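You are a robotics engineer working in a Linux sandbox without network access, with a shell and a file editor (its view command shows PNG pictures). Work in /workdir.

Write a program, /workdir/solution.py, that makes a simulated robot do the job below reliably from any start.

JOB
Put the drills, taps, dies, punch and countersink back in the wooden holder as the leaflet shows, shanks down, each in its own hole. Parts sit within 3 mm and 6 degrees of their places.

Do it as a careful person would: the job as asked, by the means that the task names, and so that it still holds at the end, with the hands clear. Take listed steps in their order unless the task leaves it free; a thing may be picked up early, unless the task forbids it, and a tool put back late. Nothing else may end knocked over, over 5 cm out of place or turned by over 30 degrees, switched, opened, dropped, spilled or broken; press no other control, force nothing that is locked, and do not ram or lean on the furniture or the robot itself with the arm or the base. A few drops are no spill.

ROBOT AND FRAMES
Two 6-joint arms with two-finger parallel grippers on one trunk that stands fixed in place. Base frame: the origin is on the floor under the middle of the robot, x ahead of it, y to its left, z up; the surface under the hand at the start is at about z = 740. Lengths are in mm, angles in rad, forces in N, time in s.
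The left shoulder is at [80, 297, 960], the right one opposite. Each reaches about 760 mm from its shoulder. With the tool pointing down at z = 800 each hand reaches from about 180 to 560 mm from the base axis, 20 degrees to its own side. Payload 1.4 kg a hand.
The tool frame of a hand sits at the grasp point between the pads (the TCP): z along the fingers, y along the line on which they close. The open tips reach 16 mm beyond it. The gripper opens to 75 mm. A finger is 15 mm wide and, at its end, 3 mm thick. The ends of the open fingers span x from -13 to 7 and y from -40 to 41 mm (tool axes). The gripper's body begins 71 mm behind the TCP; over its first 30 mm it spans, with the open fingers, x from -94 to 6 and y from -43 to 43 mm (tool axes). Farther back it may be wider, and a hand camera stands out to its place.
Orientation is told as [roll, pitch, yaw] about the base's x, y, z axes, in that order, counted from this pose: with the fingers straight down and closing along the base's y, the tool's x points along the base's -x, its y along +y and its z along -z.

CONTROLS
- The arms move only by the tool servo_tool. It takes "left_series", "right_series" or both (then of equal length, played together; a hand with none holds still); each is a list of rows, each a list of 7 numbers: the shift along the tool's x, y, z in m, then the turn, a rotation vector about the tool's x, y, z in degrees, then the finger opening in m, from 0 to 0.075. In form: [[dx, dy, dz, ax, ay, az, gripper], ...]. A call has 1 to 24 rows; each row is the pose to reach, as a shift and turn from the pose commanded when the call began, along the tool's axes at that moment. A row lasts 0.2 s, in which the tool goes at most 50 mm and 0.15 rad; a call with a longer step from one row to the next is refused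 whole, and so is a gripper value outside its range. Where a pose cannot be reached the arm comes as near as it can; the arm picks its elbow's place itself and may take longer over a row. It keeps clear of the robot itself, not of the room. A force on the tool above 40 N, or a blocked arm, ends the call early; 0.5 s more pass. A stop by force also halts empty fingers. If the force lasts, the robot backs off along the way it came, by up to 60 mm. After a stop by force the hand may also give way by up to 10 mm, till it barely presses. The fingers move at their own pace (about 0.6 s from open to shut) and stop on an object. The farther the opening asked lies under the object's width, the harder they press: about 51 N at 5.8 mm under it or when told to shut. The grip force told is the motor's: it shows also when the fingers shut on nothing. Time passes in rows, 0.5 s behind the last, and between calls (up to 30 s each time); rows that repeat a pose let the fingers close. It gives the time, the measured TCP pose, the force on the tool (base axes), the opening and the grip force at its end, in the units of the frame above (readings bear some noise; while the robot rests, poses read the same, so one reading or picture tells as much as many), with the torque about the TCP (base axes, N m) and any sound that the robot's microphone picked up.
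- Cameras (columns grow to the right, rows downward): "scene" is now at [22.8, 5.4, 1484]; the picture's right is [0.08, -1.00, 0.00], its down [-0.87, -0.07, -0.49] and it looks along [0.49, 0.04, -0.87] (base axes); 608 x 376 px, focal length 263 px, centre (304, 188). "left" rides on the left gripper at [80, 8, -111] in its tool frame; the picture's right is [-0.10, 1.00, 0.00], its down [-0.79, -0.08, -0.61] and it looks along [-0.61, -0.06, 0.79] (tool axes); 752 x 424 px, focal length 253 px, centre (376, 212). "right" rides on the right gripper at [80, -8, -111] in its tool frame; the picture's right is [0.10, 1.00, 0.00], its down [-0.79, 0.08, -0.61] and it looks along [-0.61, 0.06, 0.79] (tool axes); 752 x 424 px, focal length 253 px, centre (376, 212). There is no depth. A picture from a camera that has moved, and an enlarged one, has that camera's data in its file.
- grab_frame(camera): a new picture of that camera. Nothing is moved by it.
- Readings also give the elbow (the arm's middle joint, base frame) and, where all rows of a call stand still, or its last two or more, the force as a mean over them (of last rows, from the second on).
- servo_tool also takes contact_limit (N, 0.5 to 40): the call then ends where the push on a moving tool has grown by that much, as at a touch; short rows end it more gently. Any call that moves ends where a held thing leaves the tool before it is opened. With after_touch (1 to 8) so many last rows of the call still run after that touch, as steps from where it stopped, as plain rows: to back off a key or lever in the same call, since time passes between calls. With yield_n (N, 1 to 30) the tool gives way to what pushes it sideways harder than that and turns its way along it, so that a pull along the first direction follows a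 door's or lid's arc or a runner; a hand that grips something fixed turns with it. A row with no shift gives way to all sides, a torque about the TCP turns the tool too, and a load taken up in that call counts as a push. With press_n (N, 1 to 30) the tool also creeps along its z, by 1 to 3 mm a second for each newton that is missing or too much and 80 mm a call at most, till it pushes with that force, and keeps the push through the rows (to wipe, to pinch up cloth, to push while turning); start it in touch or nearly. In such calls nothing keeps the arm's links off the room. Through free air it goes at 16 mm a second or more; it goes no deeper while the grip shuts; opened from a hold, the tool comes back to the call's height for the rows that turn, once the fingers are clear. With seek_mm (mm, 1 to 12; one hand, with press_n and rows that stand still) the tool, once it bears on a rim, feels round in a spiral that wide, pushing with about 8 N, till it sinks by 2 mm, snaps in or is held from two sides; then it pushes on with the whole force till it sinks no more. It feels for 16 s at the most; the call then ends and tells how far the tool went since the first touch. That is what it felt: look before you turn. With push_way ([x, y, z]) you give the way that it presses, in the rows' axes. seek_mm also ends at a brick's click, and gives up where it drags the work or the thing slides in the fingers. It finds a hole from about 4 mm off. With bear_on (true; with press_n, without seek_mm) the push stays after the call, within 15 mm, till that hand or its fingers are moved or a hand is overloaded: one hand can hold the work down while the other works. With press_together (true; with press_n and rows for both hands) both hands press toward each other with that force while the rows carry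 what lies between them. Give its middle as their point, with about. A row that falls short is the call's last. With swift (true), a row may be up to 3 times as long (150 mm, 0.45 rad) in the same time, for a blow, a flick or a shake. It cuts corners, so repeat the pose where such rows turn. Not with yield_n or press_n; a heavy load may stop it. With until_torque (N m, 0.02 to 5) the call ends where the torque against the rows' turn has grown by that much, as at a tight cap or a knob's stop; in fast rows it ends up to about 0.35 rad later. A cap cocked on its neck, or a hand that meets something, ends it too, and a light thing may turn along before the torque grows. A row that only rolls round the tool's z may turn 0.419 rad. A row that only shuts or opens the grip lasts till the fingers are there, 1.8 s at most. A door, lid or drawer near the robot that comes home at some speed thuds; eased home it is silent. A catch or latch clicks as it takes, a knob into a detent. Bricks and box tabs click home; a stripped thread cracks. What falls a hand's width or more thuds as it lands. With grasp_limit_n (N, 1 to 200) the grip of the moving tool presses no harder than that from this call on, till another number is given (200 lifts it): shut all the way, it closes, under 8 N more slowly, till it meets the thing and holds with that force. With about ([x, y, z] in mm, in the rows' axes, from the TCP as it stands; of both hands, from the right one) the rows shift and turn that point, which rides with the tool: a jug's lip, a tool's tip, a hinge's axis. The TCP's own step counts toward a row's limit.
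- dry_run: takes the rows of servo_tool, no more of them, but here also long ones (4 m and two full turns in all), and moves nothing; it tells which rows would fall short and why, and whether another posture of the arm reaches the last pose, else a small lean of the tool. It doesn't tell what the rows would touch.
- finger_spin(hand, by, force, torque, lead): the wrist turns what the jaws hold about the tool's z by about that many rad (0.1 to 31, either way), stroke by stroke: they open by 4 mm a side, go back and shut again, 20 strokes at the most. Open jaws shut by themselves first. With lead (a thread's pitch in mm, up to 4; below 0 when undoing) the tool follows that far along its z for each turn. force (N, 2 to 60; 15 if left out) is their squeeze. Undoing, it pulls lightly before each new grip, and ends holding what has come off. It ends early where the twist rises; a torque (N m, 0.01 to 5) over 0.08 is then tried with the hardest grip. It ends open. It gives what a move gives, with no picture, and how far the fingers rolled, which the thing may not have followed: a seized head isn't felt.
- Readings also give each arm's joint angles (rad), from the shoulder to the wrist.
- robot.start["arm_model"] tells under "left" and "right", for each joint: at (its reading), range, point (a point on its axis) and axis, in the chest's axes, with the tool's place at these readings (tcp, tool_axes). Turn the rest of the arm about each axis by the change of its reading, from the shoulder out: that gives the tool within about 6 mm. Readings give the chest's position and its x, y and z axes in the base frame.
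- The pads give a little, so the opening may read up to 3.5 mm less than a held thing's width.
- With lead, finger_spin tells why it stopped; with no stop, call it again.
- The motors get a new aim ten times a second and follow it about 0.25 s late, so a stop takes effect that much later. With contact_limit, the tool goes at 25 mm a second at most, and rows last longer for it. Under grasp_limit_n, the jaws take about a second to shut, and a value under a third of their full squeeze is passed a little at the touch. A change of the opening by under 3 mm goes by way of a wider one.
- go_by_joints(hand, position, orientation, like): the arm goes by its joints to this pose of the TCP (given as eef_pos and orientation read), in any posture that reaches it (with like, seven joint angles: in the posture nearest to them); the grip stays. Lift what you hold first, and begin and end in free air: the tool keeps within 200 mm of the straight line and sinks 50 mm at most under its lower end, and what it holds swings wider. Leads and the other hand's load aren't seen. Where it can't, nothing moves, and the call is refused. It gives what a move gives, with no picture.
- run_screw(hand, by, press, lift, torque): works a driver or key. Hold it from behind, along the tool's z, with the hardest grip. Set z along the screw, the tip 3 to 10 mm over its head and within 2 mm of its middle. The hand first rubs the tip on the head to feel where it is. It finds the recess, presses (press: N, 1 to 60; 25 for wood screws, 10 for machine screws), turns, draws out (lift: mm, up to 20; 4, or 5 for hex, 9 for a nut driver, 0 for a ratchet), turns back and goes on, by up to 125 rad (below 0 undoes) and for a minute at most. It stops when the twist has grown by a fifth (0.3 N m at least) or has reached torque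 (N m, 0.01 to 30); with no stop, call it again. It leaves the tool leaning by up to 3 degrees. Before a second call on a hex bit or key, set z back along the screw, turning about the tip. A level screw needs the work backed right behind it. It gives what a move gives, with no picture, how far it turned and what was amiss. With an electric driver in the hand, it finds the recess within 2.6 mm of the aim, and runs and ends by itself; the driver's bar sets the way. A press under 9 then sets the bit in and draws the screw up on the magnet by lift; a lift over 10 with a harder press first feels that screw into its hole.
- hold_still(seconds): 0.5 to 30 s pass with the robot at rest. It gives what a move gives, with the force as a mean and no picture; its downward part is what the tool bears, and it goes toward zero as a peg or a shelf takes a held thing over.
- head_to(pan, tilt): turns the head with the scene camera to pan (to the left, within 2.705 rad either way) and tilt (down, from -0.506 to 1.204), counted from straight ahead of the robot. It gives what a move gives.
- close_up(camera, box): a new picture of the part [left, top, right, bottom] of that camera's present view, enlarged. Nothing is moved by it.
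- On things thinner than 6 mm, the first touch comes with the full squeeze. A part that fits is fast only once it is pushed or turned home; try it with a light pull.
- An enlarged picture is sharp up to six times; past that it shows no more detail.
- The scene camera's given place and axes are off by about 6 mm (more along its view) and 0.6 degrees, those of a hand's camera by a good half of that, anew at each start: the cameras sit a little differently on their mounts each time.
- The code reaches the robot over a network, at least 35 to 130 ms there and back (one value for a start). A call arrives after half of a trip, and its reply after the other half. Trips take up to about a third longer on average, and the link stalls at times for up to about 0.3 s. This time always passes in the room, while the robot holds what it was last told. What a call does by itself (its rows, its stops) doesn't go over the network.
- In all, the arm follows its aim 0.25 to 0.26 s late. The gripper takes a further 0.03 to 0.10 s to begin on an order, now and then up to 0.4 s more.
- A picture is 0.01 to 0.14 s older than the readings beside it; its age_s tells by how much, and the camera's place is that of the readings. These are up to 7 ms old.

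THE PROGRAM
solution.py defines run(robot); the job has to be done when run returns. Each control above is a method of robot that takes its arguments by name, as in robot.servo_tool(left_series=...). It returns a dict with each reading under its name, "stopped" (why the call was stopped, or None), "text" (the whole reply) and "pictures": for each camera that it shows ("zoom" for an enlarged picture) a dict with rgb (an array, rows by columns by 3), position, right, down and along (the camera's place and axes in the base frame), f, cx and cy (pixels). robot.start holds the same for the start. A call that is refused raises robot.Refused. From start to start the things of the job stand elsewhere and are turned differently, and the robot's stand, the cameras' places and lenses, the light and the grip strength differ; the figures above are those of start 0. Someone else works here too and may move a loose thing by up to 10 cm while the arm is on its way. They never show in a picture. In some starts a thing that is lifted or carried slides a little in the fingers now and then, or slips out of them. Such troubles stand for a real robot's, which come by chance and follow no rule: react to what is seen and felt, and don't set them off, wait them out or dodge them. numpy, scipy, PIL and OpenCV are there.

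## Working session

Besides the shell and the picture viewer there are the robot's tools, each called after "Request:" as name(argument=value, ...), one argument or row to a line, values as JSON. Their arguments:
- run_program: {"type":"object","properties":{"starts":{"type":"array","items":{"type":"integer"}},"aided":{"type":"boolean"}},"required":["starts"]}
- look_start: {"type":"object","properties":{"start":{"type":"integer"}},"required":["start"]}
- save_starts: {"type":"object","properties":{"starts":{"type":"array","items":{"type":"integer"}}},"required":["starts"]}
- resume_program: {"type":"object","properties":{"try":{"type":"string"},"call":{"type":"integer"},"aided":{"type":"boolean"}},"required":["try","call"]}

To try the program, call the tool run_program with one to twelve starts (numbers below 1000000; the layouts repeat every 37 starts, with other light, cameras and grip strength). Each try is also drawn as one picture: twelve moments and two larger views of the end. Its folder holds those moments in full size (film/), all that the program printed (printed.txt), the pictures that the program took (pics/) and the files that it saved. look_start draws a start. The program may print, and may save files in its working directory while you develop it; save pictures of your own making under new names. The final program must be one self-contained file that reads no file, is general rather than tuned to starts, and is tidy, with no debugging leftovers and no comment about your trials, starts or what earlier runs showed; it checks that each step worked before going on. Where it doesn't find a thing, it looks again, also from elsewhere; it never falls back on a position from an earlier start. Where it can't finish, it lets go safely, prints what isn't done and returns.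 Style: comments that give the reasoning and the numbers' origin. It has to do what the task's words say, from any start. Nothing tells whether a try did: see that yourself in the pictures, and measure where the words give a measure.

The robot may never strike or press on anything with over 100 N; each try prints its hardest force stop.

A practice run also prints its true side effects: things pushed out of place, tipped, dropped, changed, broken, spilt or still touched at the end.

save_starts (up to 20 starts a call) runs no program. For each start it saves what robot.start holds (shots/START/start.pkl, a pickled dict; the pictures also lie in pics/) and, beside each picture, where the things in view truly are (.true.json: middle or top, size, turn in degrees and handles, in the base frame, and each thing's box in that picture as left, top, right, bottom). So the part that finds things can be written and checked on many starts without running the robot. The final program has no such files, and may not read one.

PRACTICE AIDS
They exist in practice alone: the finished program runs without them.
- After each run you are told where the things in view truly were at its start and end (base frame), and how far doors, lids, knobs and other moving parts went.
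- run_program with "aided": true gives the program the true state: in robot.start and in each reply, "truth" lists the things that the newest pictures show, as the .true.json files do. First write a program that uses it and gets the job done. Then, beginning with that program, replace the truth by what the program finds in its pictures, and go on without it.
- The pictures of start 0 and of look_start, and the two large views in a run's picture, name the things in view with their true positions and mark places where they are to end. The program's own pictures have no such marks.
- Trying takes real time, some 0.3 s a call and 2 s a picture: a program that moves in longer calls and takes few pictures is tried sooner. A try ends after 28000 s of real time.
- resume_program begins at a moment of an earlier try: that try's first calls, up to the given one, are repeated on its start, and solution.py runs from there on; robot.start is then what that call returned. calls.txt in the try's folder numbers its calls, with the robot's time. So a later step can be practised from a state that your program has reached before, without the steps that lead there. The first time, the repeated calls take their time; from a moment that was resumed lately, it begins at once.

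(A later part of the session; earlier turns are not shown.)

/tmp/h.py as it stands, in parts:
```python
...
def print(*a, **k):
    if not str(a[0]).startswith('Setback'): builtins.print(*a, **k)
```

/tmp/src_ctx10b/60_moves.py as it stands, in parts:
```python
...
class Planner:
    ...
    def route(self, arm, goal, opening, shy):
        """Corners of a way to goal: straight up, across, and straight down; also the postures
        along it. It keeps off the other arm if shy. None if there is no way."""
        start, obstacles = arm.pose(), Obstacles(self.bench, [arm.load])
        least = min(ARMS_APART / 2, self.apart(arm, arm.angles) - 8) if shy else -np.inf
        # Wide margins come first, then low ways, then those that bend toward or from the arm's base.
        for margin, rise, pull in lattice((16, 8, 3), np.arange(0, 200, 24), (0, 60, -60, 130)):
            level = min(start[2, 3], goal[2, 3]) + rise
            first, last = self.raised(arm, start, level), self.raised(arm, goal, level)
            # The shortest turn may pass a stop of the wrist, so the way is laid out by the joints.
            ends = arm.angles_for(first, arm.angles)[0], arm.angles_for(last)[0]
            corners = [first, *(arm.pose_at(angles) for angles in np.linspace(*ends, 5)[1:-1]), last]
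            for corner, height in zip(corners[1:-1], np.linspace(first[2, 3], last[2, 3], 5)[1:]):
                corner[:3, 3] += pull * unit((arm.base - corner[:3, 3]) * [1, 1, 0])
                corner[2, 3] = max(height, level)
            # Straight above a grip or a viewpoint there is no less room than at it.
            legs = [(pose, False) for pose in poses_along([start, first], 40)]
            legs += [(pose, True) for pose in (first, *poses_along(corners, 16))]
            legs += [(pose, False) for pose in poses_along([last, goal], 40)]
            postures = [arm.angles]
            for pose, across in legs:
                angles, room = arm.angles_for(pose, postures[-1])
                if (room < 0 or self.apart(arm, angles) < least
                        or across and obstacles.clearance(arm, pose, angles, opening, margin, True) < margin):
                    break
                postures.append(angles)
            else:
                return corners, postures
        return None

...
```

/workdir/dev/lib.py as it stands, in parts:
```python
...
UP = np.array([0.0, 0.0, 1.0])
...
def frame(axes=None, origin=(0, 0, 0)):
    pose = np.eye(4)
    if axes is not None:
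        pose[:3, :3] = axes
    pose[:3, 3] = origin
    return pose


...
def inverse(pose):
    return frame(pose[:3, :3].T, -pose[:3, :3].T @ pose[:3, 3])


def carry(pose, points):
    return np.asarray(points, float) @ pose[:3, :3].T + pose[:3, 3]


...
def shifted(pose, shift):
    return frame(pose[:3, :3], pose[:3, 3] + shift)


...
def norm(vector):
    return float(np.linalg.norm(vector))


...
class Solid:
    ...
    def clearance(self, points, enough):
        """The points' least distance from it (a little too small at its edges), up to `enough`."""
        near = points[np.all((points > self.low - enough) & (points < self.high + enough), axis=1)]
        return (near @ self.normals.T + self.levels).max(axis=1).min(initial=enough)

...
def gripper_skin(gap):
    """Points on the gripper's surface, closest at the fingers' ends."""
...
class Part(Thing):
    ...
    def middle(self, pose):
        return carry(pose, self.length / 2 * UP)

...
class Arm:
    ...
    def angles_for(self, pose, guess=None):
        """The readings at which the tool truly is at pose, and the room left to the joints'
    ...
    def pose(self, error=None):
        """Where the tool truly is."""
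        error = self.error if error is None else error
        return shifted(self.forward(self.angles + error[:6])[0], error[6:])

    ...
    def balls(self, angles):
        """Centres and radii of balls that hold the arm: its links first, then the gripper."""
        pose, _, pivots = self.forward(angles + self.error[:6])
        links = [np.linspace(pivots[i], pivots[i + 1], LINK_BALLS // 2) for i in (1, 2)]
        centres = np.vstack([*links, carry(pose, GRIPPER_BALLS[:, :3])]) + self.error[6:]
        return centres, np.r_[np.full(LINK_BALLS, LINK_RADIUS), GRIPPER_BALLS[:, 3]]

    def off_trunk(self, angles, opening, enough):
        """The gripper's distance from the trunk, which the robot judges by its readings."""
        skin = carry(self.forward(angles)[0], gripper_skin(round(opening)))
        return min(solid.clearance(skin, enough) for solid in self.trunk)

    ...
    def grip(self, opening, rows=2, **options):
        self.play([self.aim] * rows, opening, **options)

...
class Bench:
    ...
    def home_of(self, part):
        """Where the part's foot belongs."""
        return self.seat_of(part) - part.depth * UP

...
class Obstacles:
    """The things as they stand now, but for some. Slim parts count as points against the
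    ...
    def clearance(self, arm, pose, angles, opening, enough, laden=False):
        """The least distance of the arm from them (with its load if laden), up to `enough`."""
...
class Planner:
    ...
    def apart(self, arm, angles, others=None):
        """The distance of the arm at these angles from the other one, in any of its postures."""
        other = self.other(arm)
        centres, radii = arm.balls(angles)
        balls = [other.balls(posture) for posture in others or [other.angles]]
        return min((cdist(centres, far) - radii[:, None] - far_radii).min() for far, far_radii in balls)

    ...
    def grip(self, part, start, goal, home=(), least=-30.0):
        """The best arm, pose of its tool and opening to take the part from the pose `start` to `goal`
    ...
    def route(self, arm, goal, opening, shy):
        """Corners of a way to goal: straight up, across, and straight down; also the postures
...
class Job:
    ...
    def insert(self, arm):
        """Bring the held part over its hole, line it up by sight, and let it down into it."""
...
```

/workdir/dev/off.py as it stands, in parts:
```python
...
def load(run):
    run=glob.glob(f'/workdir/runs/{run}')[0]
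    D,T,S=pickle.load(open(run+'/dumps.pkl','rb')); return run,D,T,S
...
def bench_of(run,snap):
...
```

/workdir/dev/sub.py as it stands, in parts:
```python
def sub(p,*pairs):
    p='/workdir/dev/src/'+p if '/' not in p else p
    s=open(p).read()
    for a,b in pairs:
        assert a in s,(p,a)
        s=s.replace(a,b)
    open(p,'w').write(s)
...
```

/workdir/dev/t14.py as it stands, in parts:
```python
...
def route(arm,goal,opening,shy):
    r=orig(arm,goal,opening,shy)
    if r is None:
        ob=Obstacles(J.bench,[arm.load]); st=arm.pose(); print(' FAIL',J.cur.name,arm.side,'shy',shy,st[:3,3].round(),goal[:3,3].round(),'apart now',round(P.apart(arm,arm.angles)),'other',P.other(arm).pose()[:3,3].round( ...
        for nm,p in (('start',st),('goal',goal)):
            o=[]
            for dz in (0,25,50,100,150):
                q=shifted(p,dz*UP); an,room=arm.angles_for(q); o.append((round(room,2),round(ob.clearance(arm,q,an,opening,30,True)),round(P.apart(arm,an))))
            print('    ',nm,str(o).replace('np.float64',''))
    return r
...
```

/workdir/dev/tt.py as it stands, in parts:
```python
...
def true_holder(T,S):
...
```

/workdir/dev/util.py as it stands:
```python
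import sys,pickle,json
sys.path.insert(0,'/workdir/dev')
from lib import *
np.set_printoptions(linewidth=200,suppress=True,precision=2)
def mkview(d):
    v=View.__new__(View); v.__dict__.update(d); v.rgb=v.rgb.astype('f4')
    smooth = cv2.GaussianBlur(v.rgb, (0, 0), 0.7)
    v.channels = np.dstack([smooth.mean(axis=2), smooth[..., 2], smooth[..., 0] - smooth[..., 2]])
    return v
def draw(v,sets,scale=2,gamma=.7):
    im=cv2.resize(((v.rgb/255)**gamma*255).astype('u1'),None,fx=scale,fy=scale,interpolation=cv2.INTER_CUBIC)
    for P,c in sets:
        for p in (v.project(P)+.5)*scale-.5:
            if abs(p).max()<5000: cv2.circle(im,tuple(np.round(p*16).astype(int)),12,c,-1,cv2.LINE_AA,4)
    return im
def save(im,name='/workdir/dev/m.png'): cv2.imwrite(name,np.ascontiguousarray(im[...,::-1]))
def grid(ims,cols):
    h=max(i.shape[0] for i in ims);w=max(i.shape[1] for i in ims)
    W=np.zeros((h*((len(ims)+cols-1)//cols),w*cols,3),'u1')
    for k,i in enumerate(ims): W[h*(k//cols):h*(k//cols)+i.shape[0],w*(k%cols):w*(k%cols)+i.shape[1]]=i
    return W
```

Request:
run_program(
  starts=[2130,2114,2136,2111,2123,2145],
  aided=true,
)

```text
start 2130: the program ran to its end; ended at 1221 s after 1421 calls; force stops 0; side effects: none; picture: runs/042_start2130/film.png
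truly, at the start (base frame, mm): smallest twist drill middle [570.0, 197.0, 782.0], turned -94.0 degrees; smallest thread tap middle [485.0, 246.0, 773.0], turned -54.0 degrees; small twist drill middle [482.0, 204.0, 784.0], turned -14.0 degrees; small thread tap middle [573.0, 239.0, 780.0], turned 26.0 degrees; large twist drill middle [617.0, 236.0, 789.0], turned 66.0 degrees; large thread tap middle [614.0, 194.0, 782.0], turned 106.0 degrees; largest twist drill middle [442.0, 249.0, 798.0], turned 146.0 degrees; largest thread tap middle [526.0, 201.0, 785.0], turned -174.0 degrees; red dot punch middle [529.0, 243.0, 789.0], turned -134.0 degrees; gold countersink middle [419.0, 117.0, 767.0], turned 84.0 degrees; smallest thread die middle [566.0, -243.0, 744.0], turned 119.0 degrees; small thread die middle [477.0, 21.0, 745.0], turned 38.0 degrees; large thread die middle [645.0, -282.0, 747.0], turned -64.0 degrees; largest thread die middle [478.0, -79.0, 749.0], turned -4.0 degrees; door lever middle [239.0, 472.0, 1021.0], turned to -0.0 degrees (shut 0.0, open 40.0); white wash rack middle [528.0, 222.0, 752.0], turned -94.0 degrees
truly, at the end (base frame, mm): smallest twist drill middle [642.0, 84.0, 785.0], turned -100.0 degrees; smallest thread tap middle [600.0, 84.0, 776.0], turned -68.0 degrees; small twist drill middle [642.0, 38.0, 787.0], turned -15.0 degrees; small thread tap middle [600.0, 37.0, 783.0], turned 7.0 degrees; large thread tap middle [600.0, -14.0, 785.0], turned 95.0 degrees; largest twist drill middle [642.0, -73.0, 802.0], turned 111.0 degrees; largest thread tap middle [600.0, -73.0, 788.0], turned 37.0 degrees; red dot punch middle [642.0, -126.0, 792.0], turned -169.0 degrees; gold countersink middle [600.0, -127.0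, 775.0], turned 47.0 degrees; smallest thread die middle [552.0, 84.0, 759.0], turned 149.0 degrees; small thread die middle [552.0, 38.0, 760.0], turned 44.0 degrees; large thread die middle [552.0, -15.0, 762.0], turned -38.0 degrees; largest thread die middle [553.0, -72.0, 764.0], turned -18.0 degrees; door lever middle [239.0, 472.0, 1021.0], turned to -0.0 degrees (shut 0.0, open 40.0); white wash rack middle [526.0, 223.0, 752.0], turned -95.0 degrees; pin link middle [445.0, -428.0, 760.0], turned -83.0 degrees
truly, parts that move: door lever turns from 0 (shut) to 40 (open) degrees: -0 at the start, -0 to -0 on the way, -0 at the end
Not done: the 10.2 mm drill is not in its place.
calls 1421 clock 1221 real 1734 seated 13 setbacks 19 lost 7

start 2114: the program ran to its end; ended at 882 s after 1067 calls; force stops 0; side effects: taps drill16 on the floor; picture: runs/042_start2114/film.png
truly, at the start (base frame, mm): smallest twist drill middle [426.0, 312.0, 782.0], turned -104.0 degrees; smallest thread tap middle [351.0, 374.0, 773.0], turned -64.0 degrees; small twist drill middle [341.0, 334.0, 784.0], turned -24.0 degrees; small thread tap middle [436.0, 353.0, 780.0], turned 16.0 degrees; large twist drill middle [479.0, 342.0, 789.0], turned 56.0 degrees; large thread tap middle [469.0, 301.0, 782.0], turned 96.0 degrees; largest twist drill middle [308.0, 385.0, 798.0], turned 136.0 degrees; largest thread tap middle [383.0, 323.0, 785.0], turned 176.0 degrees; red dot punch middle [394.0, 363.0, 789.0], turned -144.0 degrees; gold countersink middle [527.0, 204.0, 767.0], turned 41.0 degrees; smallest thread die middle [274.0, -20.0, 744.0], turned -52.0 degrees; small thread die middle [443.0, -106.0, 745.0], turned 127.0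 degrees; large thread die middle [494.0, -250.0, 747.0], turned 122.0 degrees; largest thread die middle [294.0, 83.0, 749.0], turned -106.0 degrees; white wash rack middle [389.0, 343.0, 752.0], turned -104.0 degrees; leaflet middle [618.0, 87.0, 887.0], turned -90.0 degrees
truly, at the end (base frame, mm): smallest twist drill middle [492.0, 183.0, 785.0], turned -122.0 degrees; smallest thread tap middle [450.0, 183.0, 776.0], turned -95.0 degrees; small twist drill middle [492.0, 138.0, 787.0], turned -52.0 degrees; small thread tap middle [450.0, 137.0, 783.0], turned -13.0 degrees; large twist drill middle [492.0, 85.0, 792.0], turned 22.0 degrees; large thread tap middle [450.0, 86.0, 785.0], turned 78.0 degrees; largest thread tap middle [450.0, 28.0, 788.0], turned 145.0 degrees; red dot punch middle [492.0, -27.0, 792.0], turned -171.0 degrees; gold countersink middle [450.0, -26.0, 775.0], turned 2.0 degrees; smallest thread die middle [402.0, 183.0, 759.0], turned -69.0 degrees; small thread die middle [403.0, 138.0, 760.0], turned 133.0 degrees; large thread die middle [403.0, 86.0, 762.0], turned 135.0 degrees; largest thread die middle [402.0, 27.0, 764.0], turned -72.0 degrees; pin link middle [295.0, -328.0, 760.0], turned -83.0 degrees; pin link middle [363.0, -334.0, 760.0], turned -95.0 degrees; white wash rack middle [388.0, 343.0, 752.0], turned -104.0 degrees
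truly, parts that move: door lever turns from 0 (shut) to 40 (open) degrees: -0 at the start, -0 to -0 on the way, -0 at the end
Not done: the 14 mm drill was not found.
calls 1067 clock 882 real 1296 seated 13 setbacks 8 lost 4

start 2136: the program ran to its end; ended at 1765 s after 2071 calls; force stops 0; side effects: none; picture: runs/042_start2136/film.png
truly, at the start (base frame, mm): smallest twist drill middle [471.0, 216.0, 782.0], turned -85.0 degrees; smallest thread tap middle [380.0, 250.0, 773.0], turned -45.0 degrees; small twist drill middle [383.0, 208.0, 784.0], turned -5.0 degrees; small thread tap middle [467.0, 258.0, 780.0], turned 35.0 degrees; large twist drill middle [511.0, 261.0, 789.0], turned 75.0 degrees; large thread tap middle [515.0, 219.0, 782.0], turned 115.0 degrees; largest twist drill middle [336.0, 246.0, 798.0], turned 155.0 degrees; largest thread tap middle [427.0, 212.0, 785.0], turned -165.0 degrees; red dot punch middle [423.0, 254.0, 789.0], turned -125.0 degrees; gold countersink middle [636.0, 158.0, 767.0], turned -3.0 degrees; smallest thread die middle [392.0, -148.0, 744.0], turned -145.0 degrees; small thread die middle [383.0, -50.0, 745.0], turned -48.0 degrees; large thread die middle [359.0, -231.0, 747.0], turned -169.0 degrees; largest thread die middle [498.0, -213.0, 749.0], turned -40.0 degrees; door lever middle [139.0, 472.0, 1021.0], turned to -0.0 degrees (shut 0.0, open 40.0); white wash rack middle [425.0, 233.0, 752.0], turned -85.0 degrees
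truly, at the end (base frame, mm): smallest twist drill middle [542.0, 83.0, 785.0], turned -99.0 degrees; smallest thread tap middle [500.0, 84.0, 776.0], turned -64.0 degrees; small twist drill middle [542.0, 38.0, 787.0], turned -35.0 degrees; small thread tap middle [500.0, 37.0, 783.0], turned 10.0 degrees; large twist drill middle [623.0, -29.0, 745.0], turned -1.0 degrees; large thread tap middle [500.0, -15.0, 785.0], turned 60.0 degrees; largest twist drill middle [542.0, -72.0, 802.0], turned 124.0 degrees; largest thread tap middle [500.0, -72.0, 788.0], turned 178.0 degrees; red dot punch middle [542.0, -127.0, 792.0], turned 9.0 degrees; gold countersink middle [572.0, 56.0, 749.0], turned 62.0 degrees; smallest thread die middle [453.0, 83.0, 759.0], turned -125.0 degrees; small thread die middle [452.0, 37.0, 760.0], turned -36.0 degrees; large thread die middle [452.0, -15.0, 762.0], turned -155.0 degrees; largest thread die middle [452.0, -71.0, 764.0], turned -31.0 degrees; white wash rack middle [425.0, 231.0, 752.0], turned -86.0 degrees; pin link middle [345.0, -428.0, 760.0], turned -83.0 degrees
truly, parts that move: door lever turns from 0 (shut) to 40 (open) degrees: -0 at the start, -0 to -0 on the way, -0 at the end
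Not done: the 10.2 mm drill was not found; the countersink was not found.
calls 2071 clock 1765 real 2512 seated 12 setbacks 31 lost 8

start 2111: the program ran to its end; ended at 873 s after 806 calls; force stops 2, the hardest at 42 N; side effects: none; picture: runs/042_start2111/film.png
truly, at the start (base frame, mm): smallest twist drill middle [276.0, 536.0, 782.0], turned -11.0 degrees; smallest thread tap middle [218.0, 458.0, 773.0], turned 29.0 degrees; small twist drill middle [259.0, 450.0, 784.0], turned 69.0 degrees; small thread tap middle [235.0, 545.0, 780.0], turned 109.0 degrees; large twist drill middle [244.0, 588.0, 789.0], turned 149.0 degrees; large thread tap middle [285.0, 579.0, 782.0], turned -171.0 degrees; largest twist drill middle [209.0, 415.0, 798.0], turned -131.0 degrees; largest thread tap middle [267.0, 493.0, 785.0], turned -91.0 degrees; red dot punch middle [226.0, 501.0, 789.0], turned -51.0 degrees; gold countersink middle [469.0, 405.0, 767.0], turned 19.0 degrees; smallest thread die middle [759.0, 187.0, 744.0], turned -43.0 degrees; small thread die middle [525.0, 111.0, 745.0], turned 154.0 degrees; large thread die middle [459.0, 152.0, 747.0], turned -140.0 degrees; largest thread die middle [613.0, 167.0, 749.0], turned -92.0 degrees; white wash rack middle [247.0, 497.0, 752.0], turned -11.0 degrees; leaflet middle [586.0, 432.0, 887.0], turned -46.0 degrees
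truly, at the end (base frame, mm): smallest twist drill middle [395.0, 443.0, 785.0], turned -35.0 degrees; smallest thread tap middle [365.0, 413.0, 776.0], turned -36.0 degrees; small twist drill middle [427.0, 410.0, 787.0], turned 20.0 degrees; small thread tap middle [398.0, 380.0, 783.0], turned 87.0 degrees; large twist drill middle [464.0, 373.0, 792.0], turned 101.0 degrees; large thread tap middle [434.0, 344.0, 785.0], turned -175.0 degrees; largest twist drill middle [505.0, 332.0, 802.0], turned 156.0 degrees; largest thread tap middle [475.0, 303.0, 788.0], turned -164.0 degrees; red dot punch middle [543.0, 294.0, 792.0], turned 118.0 degrees; gold countersink middle [513.0, 264.0, 775.0], turned -59.0 degrees; smallest thread die middle [331.0, 379.0, 759.0], turned -10.0 degrees; small thread die middle [363.0, 347.0, 760.0], turned 179.0 degrees; large thread die middle [401.0, 309.0, 762.0], turned -69.0 degrees; largest thread die middle [442.0, 268.0, 764.0], turned -54.0 degrees; white wash rack middle [246.0, 497.0, 752.0], turned -12.0 degrees; leaflet middle [586.0, 432.0, 887.0], turned -46.0 degrees
truly, parts that move: door lever turns from 0 (shut) to 40 (open) degrees: -0 at the start, -0 to -0 on the way, -0 at the end
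All the parts are in the holder.
calls 806 clock 872 real 1195 seated 14 setbacks 7 lost 4

start 2123: the program ran to its end; ended at 5998 s after 2121 calls; force stops 0; side effects: none; picture: runs/042_start2123/film.png
truly, at the start (base frame, mm): smallest twist drill middle [460.0, 204.0, 782.0], turned -83.0 degrees; smallest thread tap middle [368.0, 235.0, 773.0], turned -43.0 degrees; small twist drill middle [373.0, 193.0, 784.0], turned -3.0 degrees; small thread tap middle [455.0, 245.0, 780.0], turned 37.0 degrees; large twist drill middle [499.0, 250.0, 789.0], turned 77.0 degrees; large thread tap middle [504.0, 209.0, 782.0], turned 117.0 degrees; largest twist drill middle [324.0, 230.0, 798.0], turned 157.0 degrees; largest thread tap middle [416.0, 198.0, 785.0], turned -163.0 degrees; red dot punch middle [411.0, 240.0, 789.0], turned -123.0 degrees; gold countersink middle [396.0, 345.0, 767.0], turned 150.0 degrees; smallest thread die middle [487.0, -291.0, 744.0], turned -146.0 degrees; small thread die middle [406.0, -157.0, 745.0], turned 121.0 degrees; large thread die middle [323.0, -188.0, 747.0], turned -107.0 degrees; largest thread die middle [457.0, -233.0, 749.0], turned 172.0 degrees; white wash rack middle [414.0, 219.0, 752.0], turned -83.0 degrees; door lever middle [139.0, 522.0, 1021.0], turned to -0.0 degrees (shut 0.0, open 40.0)
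truly, at the end (base frame, mm): smallest twist drill middle [460.0, 169.0, 743.0], turned -81.0 degrees; smallest thread tap middle [500.0, 134.0, 776.0], turned 25.0 degrees; small twist drill middle [542.0, 88.0, 787.0], turned -8.0 degrees; small thread tap middle [500.0, 88.0, 783.0], turned -5.0 degrees; large twist drill middle [542.0, 36.0, 792.0], turned 168.0 degrees; large thread tap middle [500.0, 36.0, 785.0], turned 87.0 degrees; largest twist drill middle [542.0, -23.0, 802.0], turned 134.0 degrees; largest thread tap middle [500.0, -22.0, 788.0], turned 41.0 degrees; red dot punch middle [533.0, -177.0, 745.0], turned 1.0 degrees; gold countersink middle [500.0, -76.0, 775.0], turned 107.0 degrees; smallest thread die middle [487.0, -291.0, 744.0], turned -146.0 degrees; small thread die middle [452.0, 87.0, 760.0], turned 145.0 degrees; large thread die middle [452.0, 35.0, 762.0], turned -58.0 degrees; largest thread die middle [457.0, -233.0, 749.0], turned 172.0 degrees; white wash rack middle [413.0, 219.0, 752.0], turned -83.0 degrees; pin link middle [549.0, -384.0, 760.0], turned -98.0 degrees
truly, parts that move: door lever turns from 0 (shut) to 40 (open) degrees: -0 at the start, -0 to -0 on the way, -0 at the end
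Not done: the 6.8 mm drill is not in its place; the punch was not found; the M16 die is not in its place; the M8 die is not in its place.
calls 2121 clock 5998 real 9575 seated 10 setbacks 220 lost 9

start 2145: the program ran to its end; ended at 618 s after 738 calls; force stops 0; side effects: chain pins3 was pushed out of place; picture: runs/042_start2145/film.png
truly, at the start (base frame, mm): smallest twist drill middle [502.0, 277.0, 782.0], turned -100.0 degrees; smallest thread tap middle [422.0, 333.0, 773.0], turned -60.0 degrees; small twist drill middle [415.0, 291.0, 784.0], turned -20.0 degrees; small thread tap middle [509.0, 318.0, 780.0], turned 20.0 degrees; large twist drill middle [552.0, 311.0, 789.0], turned 60.0 degrees; large thread tap middle [545.0, 269.0, 782.0], turned 100.0 degrees; largest twist drill middle [379.0, 340.0, 798.0], turned 140.0 degrees; largest thread tap middle [458.0, 284.0, 785.0], turned -180.0 degrees; red dot punch middle [465.0, 325.0, 789.0], turned -140.0 degrees; gold countersink middle [430.0, 201.0, 767.0], turned 170.0 degrees; smallest thread die middle [333.0, -119.0, 744.0], turned 31.0 degrees; small thread die middle [492.0, -181.0, 745.0], turned 146.0 degrees; large thread die middle [342.0, 31.0, 747.0], turned 80.0 degrees; largest thread die middle [394.0, -238.0, 749.0], turned 44.0 degrees; door lever middle [139.0, 522.0, 1021.0], turned to -0.0 degrees (shut 0.0, open 40.0); white wash rack middle [462.0, 305.0, 752.0], turned -100.0 degrees
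truly, at the end (base frame, mm): smallest twist drill middle [542.0, 134.0, 785.0], turned -104.0 degrees; smallest thread tap middle [500.0, 134.0, 776.0], turned -67.0 degrees; small twist drill middle [542.0, 87.0, 787.0], turned -43.0 degrees; small thread tap middle [500.0, 87.0, 783.0], turned 1.0 degrees; large twist drill middle [542.0, 36.0, 792.0], turned 33.0 degrees; large thread tap middle [500.0, 35.0, 785.0], turned 74.0 degrees; largest twist drill middle [542.0, -22.0, 802.0], turned 94.0 degrees; largest thread tap middle [500.0, -23.0, 788.0], turned 145.0 degrees; red dot punch middle [542.0, -77.0, 792.0], turned -171.0 degrees; gold countersink middle [500.0, -76.0, 775.0], turned 89.0 degrees; smallest thread die middle [453.0, 134.0, 759.0], turned 32.0 degrees; small thread die middle [453.0, 88.0, 760.0], turned 163.0 degrees; large thread die middle [453.0, 35.0, 762.0], turned 87.0 degrees; largest thread die middle [451.0, -23.0, 764.0], turned 45.0 degrees; pin link middle [345.0, -378.0, 760.0], turned -83.0 degrees; pin link middle [413.0, -384.0, 760.0], turned -95.0 degrees
truly, parts that move: door lever turns from 0 (shut) to 40 (open) degrees: -0 at the start, -0 to -0 on the way, -0 at the end
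All the parts are in the holder.
calls 738 clock 618 real 885 seated 14 setbacks 7 lost 5
```

```bash
cd /workdir/dev; export OMP_NUM_THREADS=1; python3 dr.py 042 2>&1 | cut -c1-260
```

```text
042_start2111 L 2 All the parts are in the holder.
   #212-334 punch ([-76, 271, 5], 90) st 2 ['left arm was stopped: out ', 'is not between the fingers'] 
   ok   ok   ok
042_start2114 L 5 Not done: the 14 mm drill was not found.
   #35-171 14 mm drill ([-110, 353, -733], 90) st 0 [] FAIL None
   ok   ok   ok
042_start2123 L 14 Not done: the 6.8 mm drill is not in its place; the punch was not found; the M16 die is not in its place; the M8 die is not in its place.
   ok   #100-312 10.2 mm drill ([37, 113, 5], 90) st 2 ['is not where it was', 'is not where it was'] 
   #367-504 6.8 mm drill ([-40, 35, 3], 90) st 2 ['is not where it was', 'is not where it was'] FAIL loose
   #518-601 punch ([101, -285, 5], 90) st 1 ['SETBACK there is no free w', 'SETBACK there is no free w', 'SETBACK there is no free w', 'SETBACK there is no free w', 'SETBACK there is no free w', 'SETBACK there is no free w', 'SETBACK there is no free w'] FAIL 
   ok   ok   #742-926 M10 tap ([0, -46, 43], 0) st 0 ['SETBACK there is no free w', 'SETBACK there is no free w', 'does not go into its hole', 'is not where it was'] 
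   ok   #1069-1240 countersink ([-106, 210, 27], 0) st 0 ['SETBACK there is no free w', 'SETBACK there is no free w', 'SETBACK there is no free w', 'SETBACK there is no free w', 'SETBACK there is no free w', 'SETBACK there is no free w', 'SETBACK there is no f

042_start2130 L 21 Not done: the 10.2 mm drill is not in its place.
   ok   #118-248 10.2 mm drill ([68, -65, 5], 90) st 2 ['is not where it was'] FAIL loose
   ok   ok   ok   ok   ok
042_start2136 L 27 Not done: the 10.2 mm drill was not found; the countersink was not found.
   ok   #96-464 10.2 mm drill ([109, -114, 5], 90) st 3 ['is not between the fingers', 'is not between the fingers', 'is not where it was', 'is not where it was', 'is not between the fingers', 'is not where it was', 'is not where it was'] FAIL None
   ok   ok   ok   ok   #833-941 countersink ([72, -28, 9], 82) st 0 [] FAIL None
   ok
042_start2145 L 36 All the parts are in the holder.
   ok   ok   ok   ok   ok
```

```bash
cd /workdir/dev; export OMP_NUM_THREADS=1; python3 tt.py 042_start2123 518 640 punch 'orient|gold|die [0-9]|refine|load|hover|sunk' | uniq -f1 | cut -c1-110 | head -60; grep -c 'no free way' ../runs/042_start2123/trace.txt; grep SETBACK ../runs/042_start2123/trace.txt | cut -d' ' -f2- | sed -E 's/stopped.*//' | sort | uniq -c | sort -rn | head
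```

```text
#518 LOST punch [41.51 -211.35 52.74] 0
   true@522 [ 101.1 -284.8    5. ] tilt 90 yaw 102
#525 settle punch [16.16 -83.63 -3.24] 89.96
#525 grip punch None
#525 staging punch [22 -310 5]
#530 examine punch [58.35 -293.5 4.88] [0.01 0.02 -0.01] [0.96 1]
#533 pick miss [3.01 0.47 0.01]
#534 gap punch 8.5
   true@537 [  21.1 -313.9   26. ] tilt 91 yaw -1
   true@539 [  28.1 -309.9    6. ] tilt 92 yaw -1
#539 set down punch [5.57 0.69 2.34]
   true@541 [  29.1 -309.9    6. ] tilt 91 yaw 0
#541 set down punch [6.41 1.07 2.38]
#543 grip punch [right 33 25]
   true@545 [  38.1 -309.9    5. ] tilt 90 yaw 1
#546 examine punch [37.27 -265.87 5.39] [0.02 -0.14 0.27] [0.85 0.85]
#549 pick miss [-0.68 0.52 0.53]
#550 gap punch 8.6
#551 SETBACK there is no free way
   true@558 [  33.1 -310.9    5. ] tilt 90 yaw 1
#564 settle punch [-9.19 -63.06 -5.48] 88.88
#564 grip punch [right 36 25]
#564 SETBACK there is no free way
#571 settle punch [-8.64 -58.87 -5.53] 88.36
#571 grip punch [right 33 25]
#571 SETBACK there is no free way
#575 grip punch [right 33 25]
#575 SETBACK there is no free way
#576 grip punch [right 33 25]
#576 SETBACK there is no free way
#585 settle punch [-11.19 -56.96 -3.23] 88.71
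#585 grip punch [right 33 25]
#585 SETBACK there is no free way
#585 grip punch [right 33 25]
#585 SETBACK there is no free way
#588 grip punch [right 33 25]
#588 SETBACK there is no free way
#595 settle punch [-7.57 -59.28 -6.24] 87.92
#595 grip punch [right 33 25]
#595 SETBACK there is no free way
#598 grip punch [right 36 25]
#598 SETBACK there is no free way
#598 grip punch [right 36 25]
#598 SETBACK there is no free way
#601 grip M16 tap [left 30 31]
#607 pick miss [-1.58 0.23 0.61]
#608 gap M16 tap 14.6
#611 PROVOKED M16 tap
#611 SETBACK the left arm was stopped: left the tool (provoked)
#612 LOST M16 tap [-82.96 66.68 58.77] 0
#620 settle M16 tap [-87.45 209.19 29.15] 90.53
#620 grip M16 tap None
#620 staging M16 tap [-153 -35 7.66]
#623 examine M16 tap [-85.76 52.49 31.06] [0 0 0] [0.68 1]
#625 pick miss [-1.85 0.32 0.98]
#626 gap M16 tap 10.6
#634 set down M16 tap [1.03 1.57 -0.34]
#636 grip M16 tap [left 31 31]
197
    197 SETBACK there is no free way
      9 SETBACK the left arm was 
      7 SETBACK the 6.8 mm drill is not where it was
      2 SETBACK the 10.2 mm drill is not where it was
      1 SETBACK the M8 tap cannot be put in as it is held
      1 SETBACK the M12 tap is not where it was
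      1 SETBACK the M10 tap is not where it was
      1 SETBACK the M10 tap does not go into its hole
      1 SETBACK the 6.8 mm drill is not between the fingers
```

```bash
cd /workdir/dev; export OMP_NUM_THREADS=1; grep -E '^#(549|550|551|55[2-9]|56[0-9]|57[0-2]) ' ../runs/042_start2123/moves.txt | sed -E 's/F \[[^]]*\] //; s/elbow \[[^]]*\] //' | cut -c1-190 | head -14; grep ' leaflet ' ../runs/042_start2123/trace.txt; cat > t56.py <<'EOF'
from off import *
run,D,T,S=load('042_start2123')
B,J=bench_of(run,S); H=inverse(B.holder.pose); P=J.planner; P.whim=0
print([(p.name,p.place,p.pose is not None and carry(H,p.middle(p.pose)).round().tolist()) for p in B.parts if p.place!='seat'])
print('leaflet',carry(H,B.leaflet.pose[:3,3]))
for a in B.arms: print(a.side,carry(H,a.pose()[:3,3]).round(),a.angles.round(2),a.error.round(2))
p=B.names['M8 die']; g=P.grip(p,p.pose,frame(None,B.home_of(p))); arm,tool,op=g; print(arm.side,carry(H,tool[:3,3]),op)
O=Obstacles(B,[arm.load])
for lift in (0,20,30,50,80,120):
    q=shifted(tool,lift*UP); ang,room=arm.angles_for(q); print(lift,round(room,2),round(O.clearance(arm,q,ang,op,30),1),round(P.apart(arm,ang)),ang.round(2))
print(P.route(arm,shifted(tool,30*UP),op,False) is not None, O.clearance(arm,arm.pose(),arm.angles,op,30), arm.angles_for(arm.pose(),arm.angles)[1])
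EOF
python3 t56.py 2>&1 | tail -n 14 | cut -c1-250
```

```text
#550 right rows 4 pos [ 539. -186.  758.] ori [-0.02  0.59 -1.58] gap 8.6 q [-0.03  1.16  0.    1.14  0.88  0.98  1.53] by grip<pick
#551 right rows 3 pos [ 540. -186.  789.] ori [-0.02  0.58 -1.58] gap 8.6 q [-0.03  1.09  0.    1.14  0.94  0.99  1.53] by move<move
#552 right rows 3 pos [ 540. -186.  789.] ori [-0.02  0.58 -1.58] gap 8.6 q [-0.03  1.09  0.    1.14  0.94  0.99  1.53] by grip<recover
#553 right rows 2 pos [ 538. -186.  824.] ori [-0.02  0.58 -1.58] gap 8.6 q [-0.03  1.02  0.    1.13  1.03  0.99  1.53] by move<move
#554 right rows 14 pos [ 537. -187.  759.] ori [-0.02  0.58 -1.58] gap 8.6 q [-0.03  1.15  0.    1.16  0.87  0.99  1.53] by move<let_go
#555 right rows 3 pos [ 538. -187.  758.] ori [-0.02  0.59 -1.58] gap 17.6 q [-0.03  1.15  0.    1.16  0.87  0.98  1.53] by grip<release
#556 right rows 3 pos [ 540. -187.  792.] ori [-0.    0.59 -1.57] gap 17.6 q [-0.03  1.08  0.    1.16  0.93  0.98  1.53] by move<move
#557 left rows 4 pos [316. 209. 963.] ori [-0.08 -0.12 -0.22] gap 70.2 q [0.29 0.05 0.   1.83 1.13 1.5  0.07] by move<move
#560 left rows 14 pos [486. -57. 884.] ori [-0.08 -0.83 -1.24] gap 70.2 q [ 0.57  0.74  0.    1.34  0.39  1.03 -0.51] by move<move
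#565 right rows 2 pos [ 540. -187.  827.] ori [-0.    0.59 -1.57] gap 17.6 q [-0.03  1.02  0.    1.13  1.02  0.99  1.53] by move<move
#566 left rows 8 pos [ 432. -106.  890.] ori [-0.12 -0.81 -0.69] gap 70.2 q [0.81 0.6  0.   1.58 0.14 1.54 0.09] by move<move
#572 right rows 2 pos [ 539. -187.  863.] ori [-0.    0.59 -1.57] gap 17.6 q [-0.03  0.96  0.    1.09  1.11  0.99  1.53] by move<move
#7 leaflet 0.63 [79 16 0]
#7 leaflet 0.68 [79 16 0]
#24 leaflet 0.88 [79 16 0]
[('6.8 mm drill', 'loose', [-40.0, 35.0, 3.0]), ('punch', None, False), ('M16 die', 'loose', [-43.0, -367.0, 9.0]), ('M8 die', 'loose', [-4.0, -441.0, 4.0])]
leaflet [79. 16.  0.]
left [-185.   78.  221.] [0.29 0.04 1.83 1.13 1.5  0.07] [ 0.01  0.    0.01  0.02  0.07 -0.03 11.34 10.25 -0.67]
right [  43. -322.  168.] [-0.04  0.92  0.98  1.25  0.99  1.53] [ 0.01  0.    0.01 -0.01  0.02 -0.01  6.61 18.14  3.1 ]
right [  -7.05 -440.65   20.1 ] 40.0
0 1.08 3.0 390 [-0.03  0.64  1.97  0.    1.53 -0.03]
20 1.09 11.2 391 [-0.03  0.59  1.96  0.07  1.53 -0.03]
30 1.1 15.2 391 [-0.03  0.56  1.96  0.1   1.53 -0.03]
50 1.12 18.6 392 [-0.03  0.51  1.93  0.17  1.53 -0.03]
80 1.16 18.6 394 [-0.03  0.45  1.89  0.28  1.53 -0.03]
120 1.11 18.6 394 [-0.03  0.38  1.82  0.42  1.53 -0.03]
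False -4.007746943056105 0.28785757728006045
```

```bash
cd /workdir/dev; export OMP_NUM_THREADS=1; cat > t56.py <<'EOF'
from off import *
run,D,T,S=load('042_start2123')
for snap in (next(d[3] for d in D if d[2][0][0]>=546),S):
  B,J=bench_of(run,snap); H=inverse(B.holder.pose); P=J.planner; P.whim=0; arm=B.arms[1]
  print(carry(H,arm.pose()[:3,3]).round(), arm.pose()[:3,2].round(2))
  O=Obstacles(B,[B.names['punch']])
  for z in (770,800,830,860,900,950):
    q=arm.pose(); q[2,3]=z; ang,room=arm.angles_for(q,arm.angles); links=arm.balls(ang)[0][2:14]
    print(z,round(room,2),round(O.clearance(arm,q,ang,25,30),1),'trunk',round(arm.off_trunk(ang,25,30)),[(round(s.clearance(carry(b,links),78)-48),round(s.clearance(carry(b@q,gripper_skin(25)),30))) for b,ss in O.large[:2] for s in ss])
EOF
python3 t56.py 2>&1 | tail -n 14 | cut -c1-250
```

```text
[  28. -313.   47.] [-0.01  0.54 -0.84]
770 0.53 7.2 trunk 30 [(30, 13), (30, 30), (30, 30), (30, 27), (12, 7), (30, 30)]
800 0.53 7.2 trunk 30 [(30, 30), (30, 30), (30, 30), (30, 30), (12, 7), (30, 30)]
830 0.53 7.2 trunk 30 [(30, 30), (30, 30), (30, 30), (30, 30), (12, 7), (30, 30)]
860 0.45 7.2 trunk 30 [(30, 30), (30, 30), (30, 30), (30, 30), (12, 7), (30, 30)]
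900 0.33 7.2 trunk 30 [(30, 30), (30, 30), (30, 30), (30, 30), (12, 7), (30, 30)]
950 0.14 7.2 trunk 30 [(30, 30), (30, 30), (30, 30), (30, 30), (30, 7), (30, 30)]
[  43. -322.  168.] [ 0.02  0.53 -0.85]
770 0.53 -4.0 trunk 30 [(30, 13), (30, 30), (30, 30), (30, 28), (4, -4), (30, 30)]
800 0.53 -4.0 trunk 30 [(30, 30), (30, 30), (30, 30), (30, 30), (4, -4), (30, 30)]
830 0.53 -4.0 trunk 30 [(30, 30), (30, 30), (30, 30), (30, 30), (4, -4), (30, 30)]
860 0.45 -4.0 trunk 30 [(30, 30), (30, 30), (30, 30), (30, 30), (4, -4), (30, 30)]
900 0.32 -4.0 trunk 30 [(30, 30), (30, 30), (30, 30), (30, 30), (4, -4), (30, 30)]
950 0.13 -4.0 trunk 30 [(30, 30), (30, 30), (30, 30), (30, 30), (30, -4), (30, 30)]
```

```bash
cd /workdir/dev; export OMP_NUM_THREADS=1; python3 - <<'EOF'
import sys; sys.path.insert(0,'/workdir/dev')
from sub import *
sub('60_moves.py',('''            postures = [arm.angles]
            for pose, across in legs:
                angles, room = arm.angles_for(pose, postures[-1])
                if (room < 0 or self.apart(arm, angles) < least
                        or across and obstacles.clearance(arm, pose, angles, opening, margin, True) < margin):
                    break
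                postures.append(angles)
''','''            # The last and highest ways may begin in a spot that seems tighter than any margin, by as
            # much as the arm's error can drift, as long as they get no tighter.
            postures, needed = [arm.angles], -15 if margin == 3 and rise > 120 else margin
            for pose, across in legs:
                angles, room = arm.angles_for(pose, postures[-1])
                if room < 0 or self.apart(arm, angles) < least:
                    break
                if across:
                    clear = obstacles.clearance(arm, pose, angles, opening, margin, True)
                    if clear < needed:
                        break
                    needed = max(needed, clear - 1)
                postures.append(angles)
'''))
EOF
./build.sh /tmp/h.py; cat > t56.py <<'EOF'
from off import *
run,D,T,S=load('042_start2123')
B,J=bench_of(run,S); H=inverse(B.holder.pose); P=J.planner; P.whim=0
p=B.names['M8 die']; arm,tool,op=P.grip(p,p.pose,frame(None,B.home_of(p)))
r=P.route(arm,shifted(tool,30*UP),op,False); print(r and [carry(H,c[:3,3]).round() for c in r[0]])
from tt import true_holder
run,D,T,S=load('042_start2145'); H=inverse(true_holder(T,S)); last={}
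for n in sorted(T):
    for t in T[n]:
        if 'pin' in t['name']:
            c=tuple(carry(H,t['centre']).round())
            if not any(norm(np.subtract(c,k))<3 for k in last): last[c]=n; print(n,t['name'],c,t.get('tilt'))
EOF
python3 t56.py 2>&1 | tail -n 24 | sed 's/np.float64//g' | cut -c1-250; grep -E 'LOST|SETBACK|staging' ../runs/042_start2145/trace.txt | cut -c1-100; grep -E 'STOPPED' ../runs/042_start2111/trace.txt | cut -c1-200
```

```text
[array([  43., -322.,  194.]), array([ -32., -355.,  194.]), array([ -46., -379.,  194.]), array([ -58., -409.,  194.]), array([  -7., -441.,  194.])]
4 pin link ((-155.0), (-511.0), (20.0)) 0
85 pin link ((-87.0), (-517.0), (20.0)) 0
640 pin link ((-19.0), (-511.0), (20.0)) 0
#44 SETBACK the left arm was stopped: left the tool (provoked)
#45 LOST 14 mm drill [48.97 -154.84 59.83] 0
#66 SETBACK the left arm was stopped: left the tool (provoked)
#71 SETBACK the 10.2 mm drill cannot be made out in the fingers
#168 SETBACK the left arm was stopped: left the tool (provoked)
#169 LOST 6.8 mm drill [0.56 142.18 61.16] 0
#347 SETBACK the left arm was stopped: left the tool (provoked)
#348 LOST M10 tap [5.87 184.12 60.26] 0
#420 SETBACK the left arm was stopped: left the tool (provoked)
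#421 LOST M8 tap [2.19 5.86 52.69] 0
#440 SETBACK the left arm was stopped: left the tool (provoked)
#441 LOST countersink [-69.27 68.84 81.53] 0
#246 STOPPED 246 stopped in row 1 (left hand): the force on the tool passed its limit at 40 N (the readings are from after the stop); the commanded pose is now the measured one
#514 STOPPED 514 stopped in row 3 (left hand): the force on the tool passed its limit at 42 N (the readings are from after the stop); the commanded pose is now the measured one
```

```bash
cd /workdir/dev; ls; wc -c src/*; cat final.py; cat lint.py | head -60; ls /workdir/runs | tail -5
```

```text
__pycache__
ba0.py
ba1.py
ba2.py
build.sh
cams.py
d.py
dr.py
dropdata.py
drops.py
dv.py
exp1.py
exp2.py
exp3.py
exp4.py
exp_head.py
final.py
find0.py
grip0.py
harness.py
holders.json
holders2.json
id0.py
id1.py
k24.sh
kin0.py
layouts.py
lib.py
lint.py
log22.pkl
log22b.pkl
lost.py
m.png
m0.png
m1.png
m2.png
meas1.py
meas2.py
meas3.py
mont.py
off.py
ok.py
old_20_things.py
old_30_edges.py
ov.py
quiet.py
reach1.py
rect1.py
resume_head.py
src
src_before_tidy
sub.py
t1.py
t10.py
t11.py
t12.py
t13.py
t14.py
t15.py
t16.py
t17.py
t18.py
t19.py
t2.py
t20.py
t21.py
t22.py
t23.py
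t24.py
t25.py
t26.py
t27.py
t3.py
t30.py
t31.py
t32.py
t33.py
t34.py
t35.py
t36.py
t37.py
t38.py
t39.py
t4.py
t40.py
t41.py
t42.py
t43.py
t44.py
t45.py
t46.py
t47.py
t48.py
t5.py
t50.py
t51.py
t52.py
t53.py
t54.py
t55.py
t56.py
t6.py
t7.py
t8.py
t9.py
tr.sh
tt.py
util.py
   426 src/05_trace.py
  5780 src/10_geometry.py
 10500 src/20_edges.py
 22451 src/30_things.py
 13119 src/40_arm.py
 18436 src/50_bench.py
 10894 src/55_strays.py
 20109 src/60_moves.py
 29750 src/70_job.py
131465 total
"""Builds /workdir/solution.py without the dev traces."""
import glob, re
text = "".join(open(f).read() for f in sorted(glob.glob('/workdir/dev/src/*.py')) if '05_trace' not in f)
lines = [l for l in text.split('\n') if not re.match(r'\s*trace\(', l) and not l.rstrip().endswith('# trace')]
text = '\n'.join(lines).strip('\n') + '\n'
assert 'trace' not in text.lower(), [l for l in lines if 'trace' in l.lower()]
compile(text, 'solution.py', 'exec')
open('/workdir/solution.py', 'w').write(text)
print(len(lines), 'lines', len(text), 'bytes')
import ast, re, sys
src = open('/workdir/solution.py').read(); L = src.split('\n'); tree = ast.parse(src)
W = int(sys.argv[1]) if len(sys.argv) > 1 else 110
print('long:', [(i + 1, len(l)) for i, l in enumerate(L) if len(l) > W])
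print('trailing:', [i + 1 for i, l in enumerate(L) if l != l.rstrip()])
loads = [n.id for n in ast.walk(tree) if isinstance(n, ast.Name) and isinstance(n.ctx, ast.Load)]
attrs = [n.attr for n in ast.walk(tree) if isinstance(n, ast.Attribute) and isinstance(n.ctx, ast.Load)]
for n in ast.walk(tree):
    if isinstance(n, (ast.FunctionDef, ast.ClassDef)) and n.name not in loads + attrs and not n.name.startswith('__'): print('unused def', n.name)
    if isinstance(n, ast.Attribute) and isinstance(n.ctx, ast.Store) and n.attr not in attrs: print('unused attr', n.attr, n.lineno)
    if isinstance(n, (ast.Import, ast.ImportFrom)):
        for a in n.names:
            if (a.asname or a.name) not in loads: print('unused import', a.name)
    if isinstance(n, ast.FunctionDef):
        ld = {m.id for m in ast.walk(n) if isinstance(m, ast.Name) and isinstance(m.ctx, ast.Load)}
        st = {m.id for m in ast.walk(n) if isinstance(m, ast.Name) and isinstance(m.ctx, ast.Store)} | {a.arg for a in n.args.args}
        un = st - ld - {'_', 'self'}
        if un: print('unused local', n.name, un)
for n in tree.body:
    if isinstance(n, ast.Assign):
        for m in ast.walk(n):
            if isinstance(m, ast.Name) and isinstance(m.ctx, ast.Store) and m.id not in loads: print('unused const', m.id)
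print('words:', [(i + 1, l.strip()) for i, l in enumerate(L) if re.search(r'(?i)\b(trial|trials|start \d|runs?|tried|debug|todo|truth|earlier|previous)\b', l) and ('#' in l or '"""' in l)])
042_start2114
042_start2123
042_start2130
042_start2136
042_start2145
```

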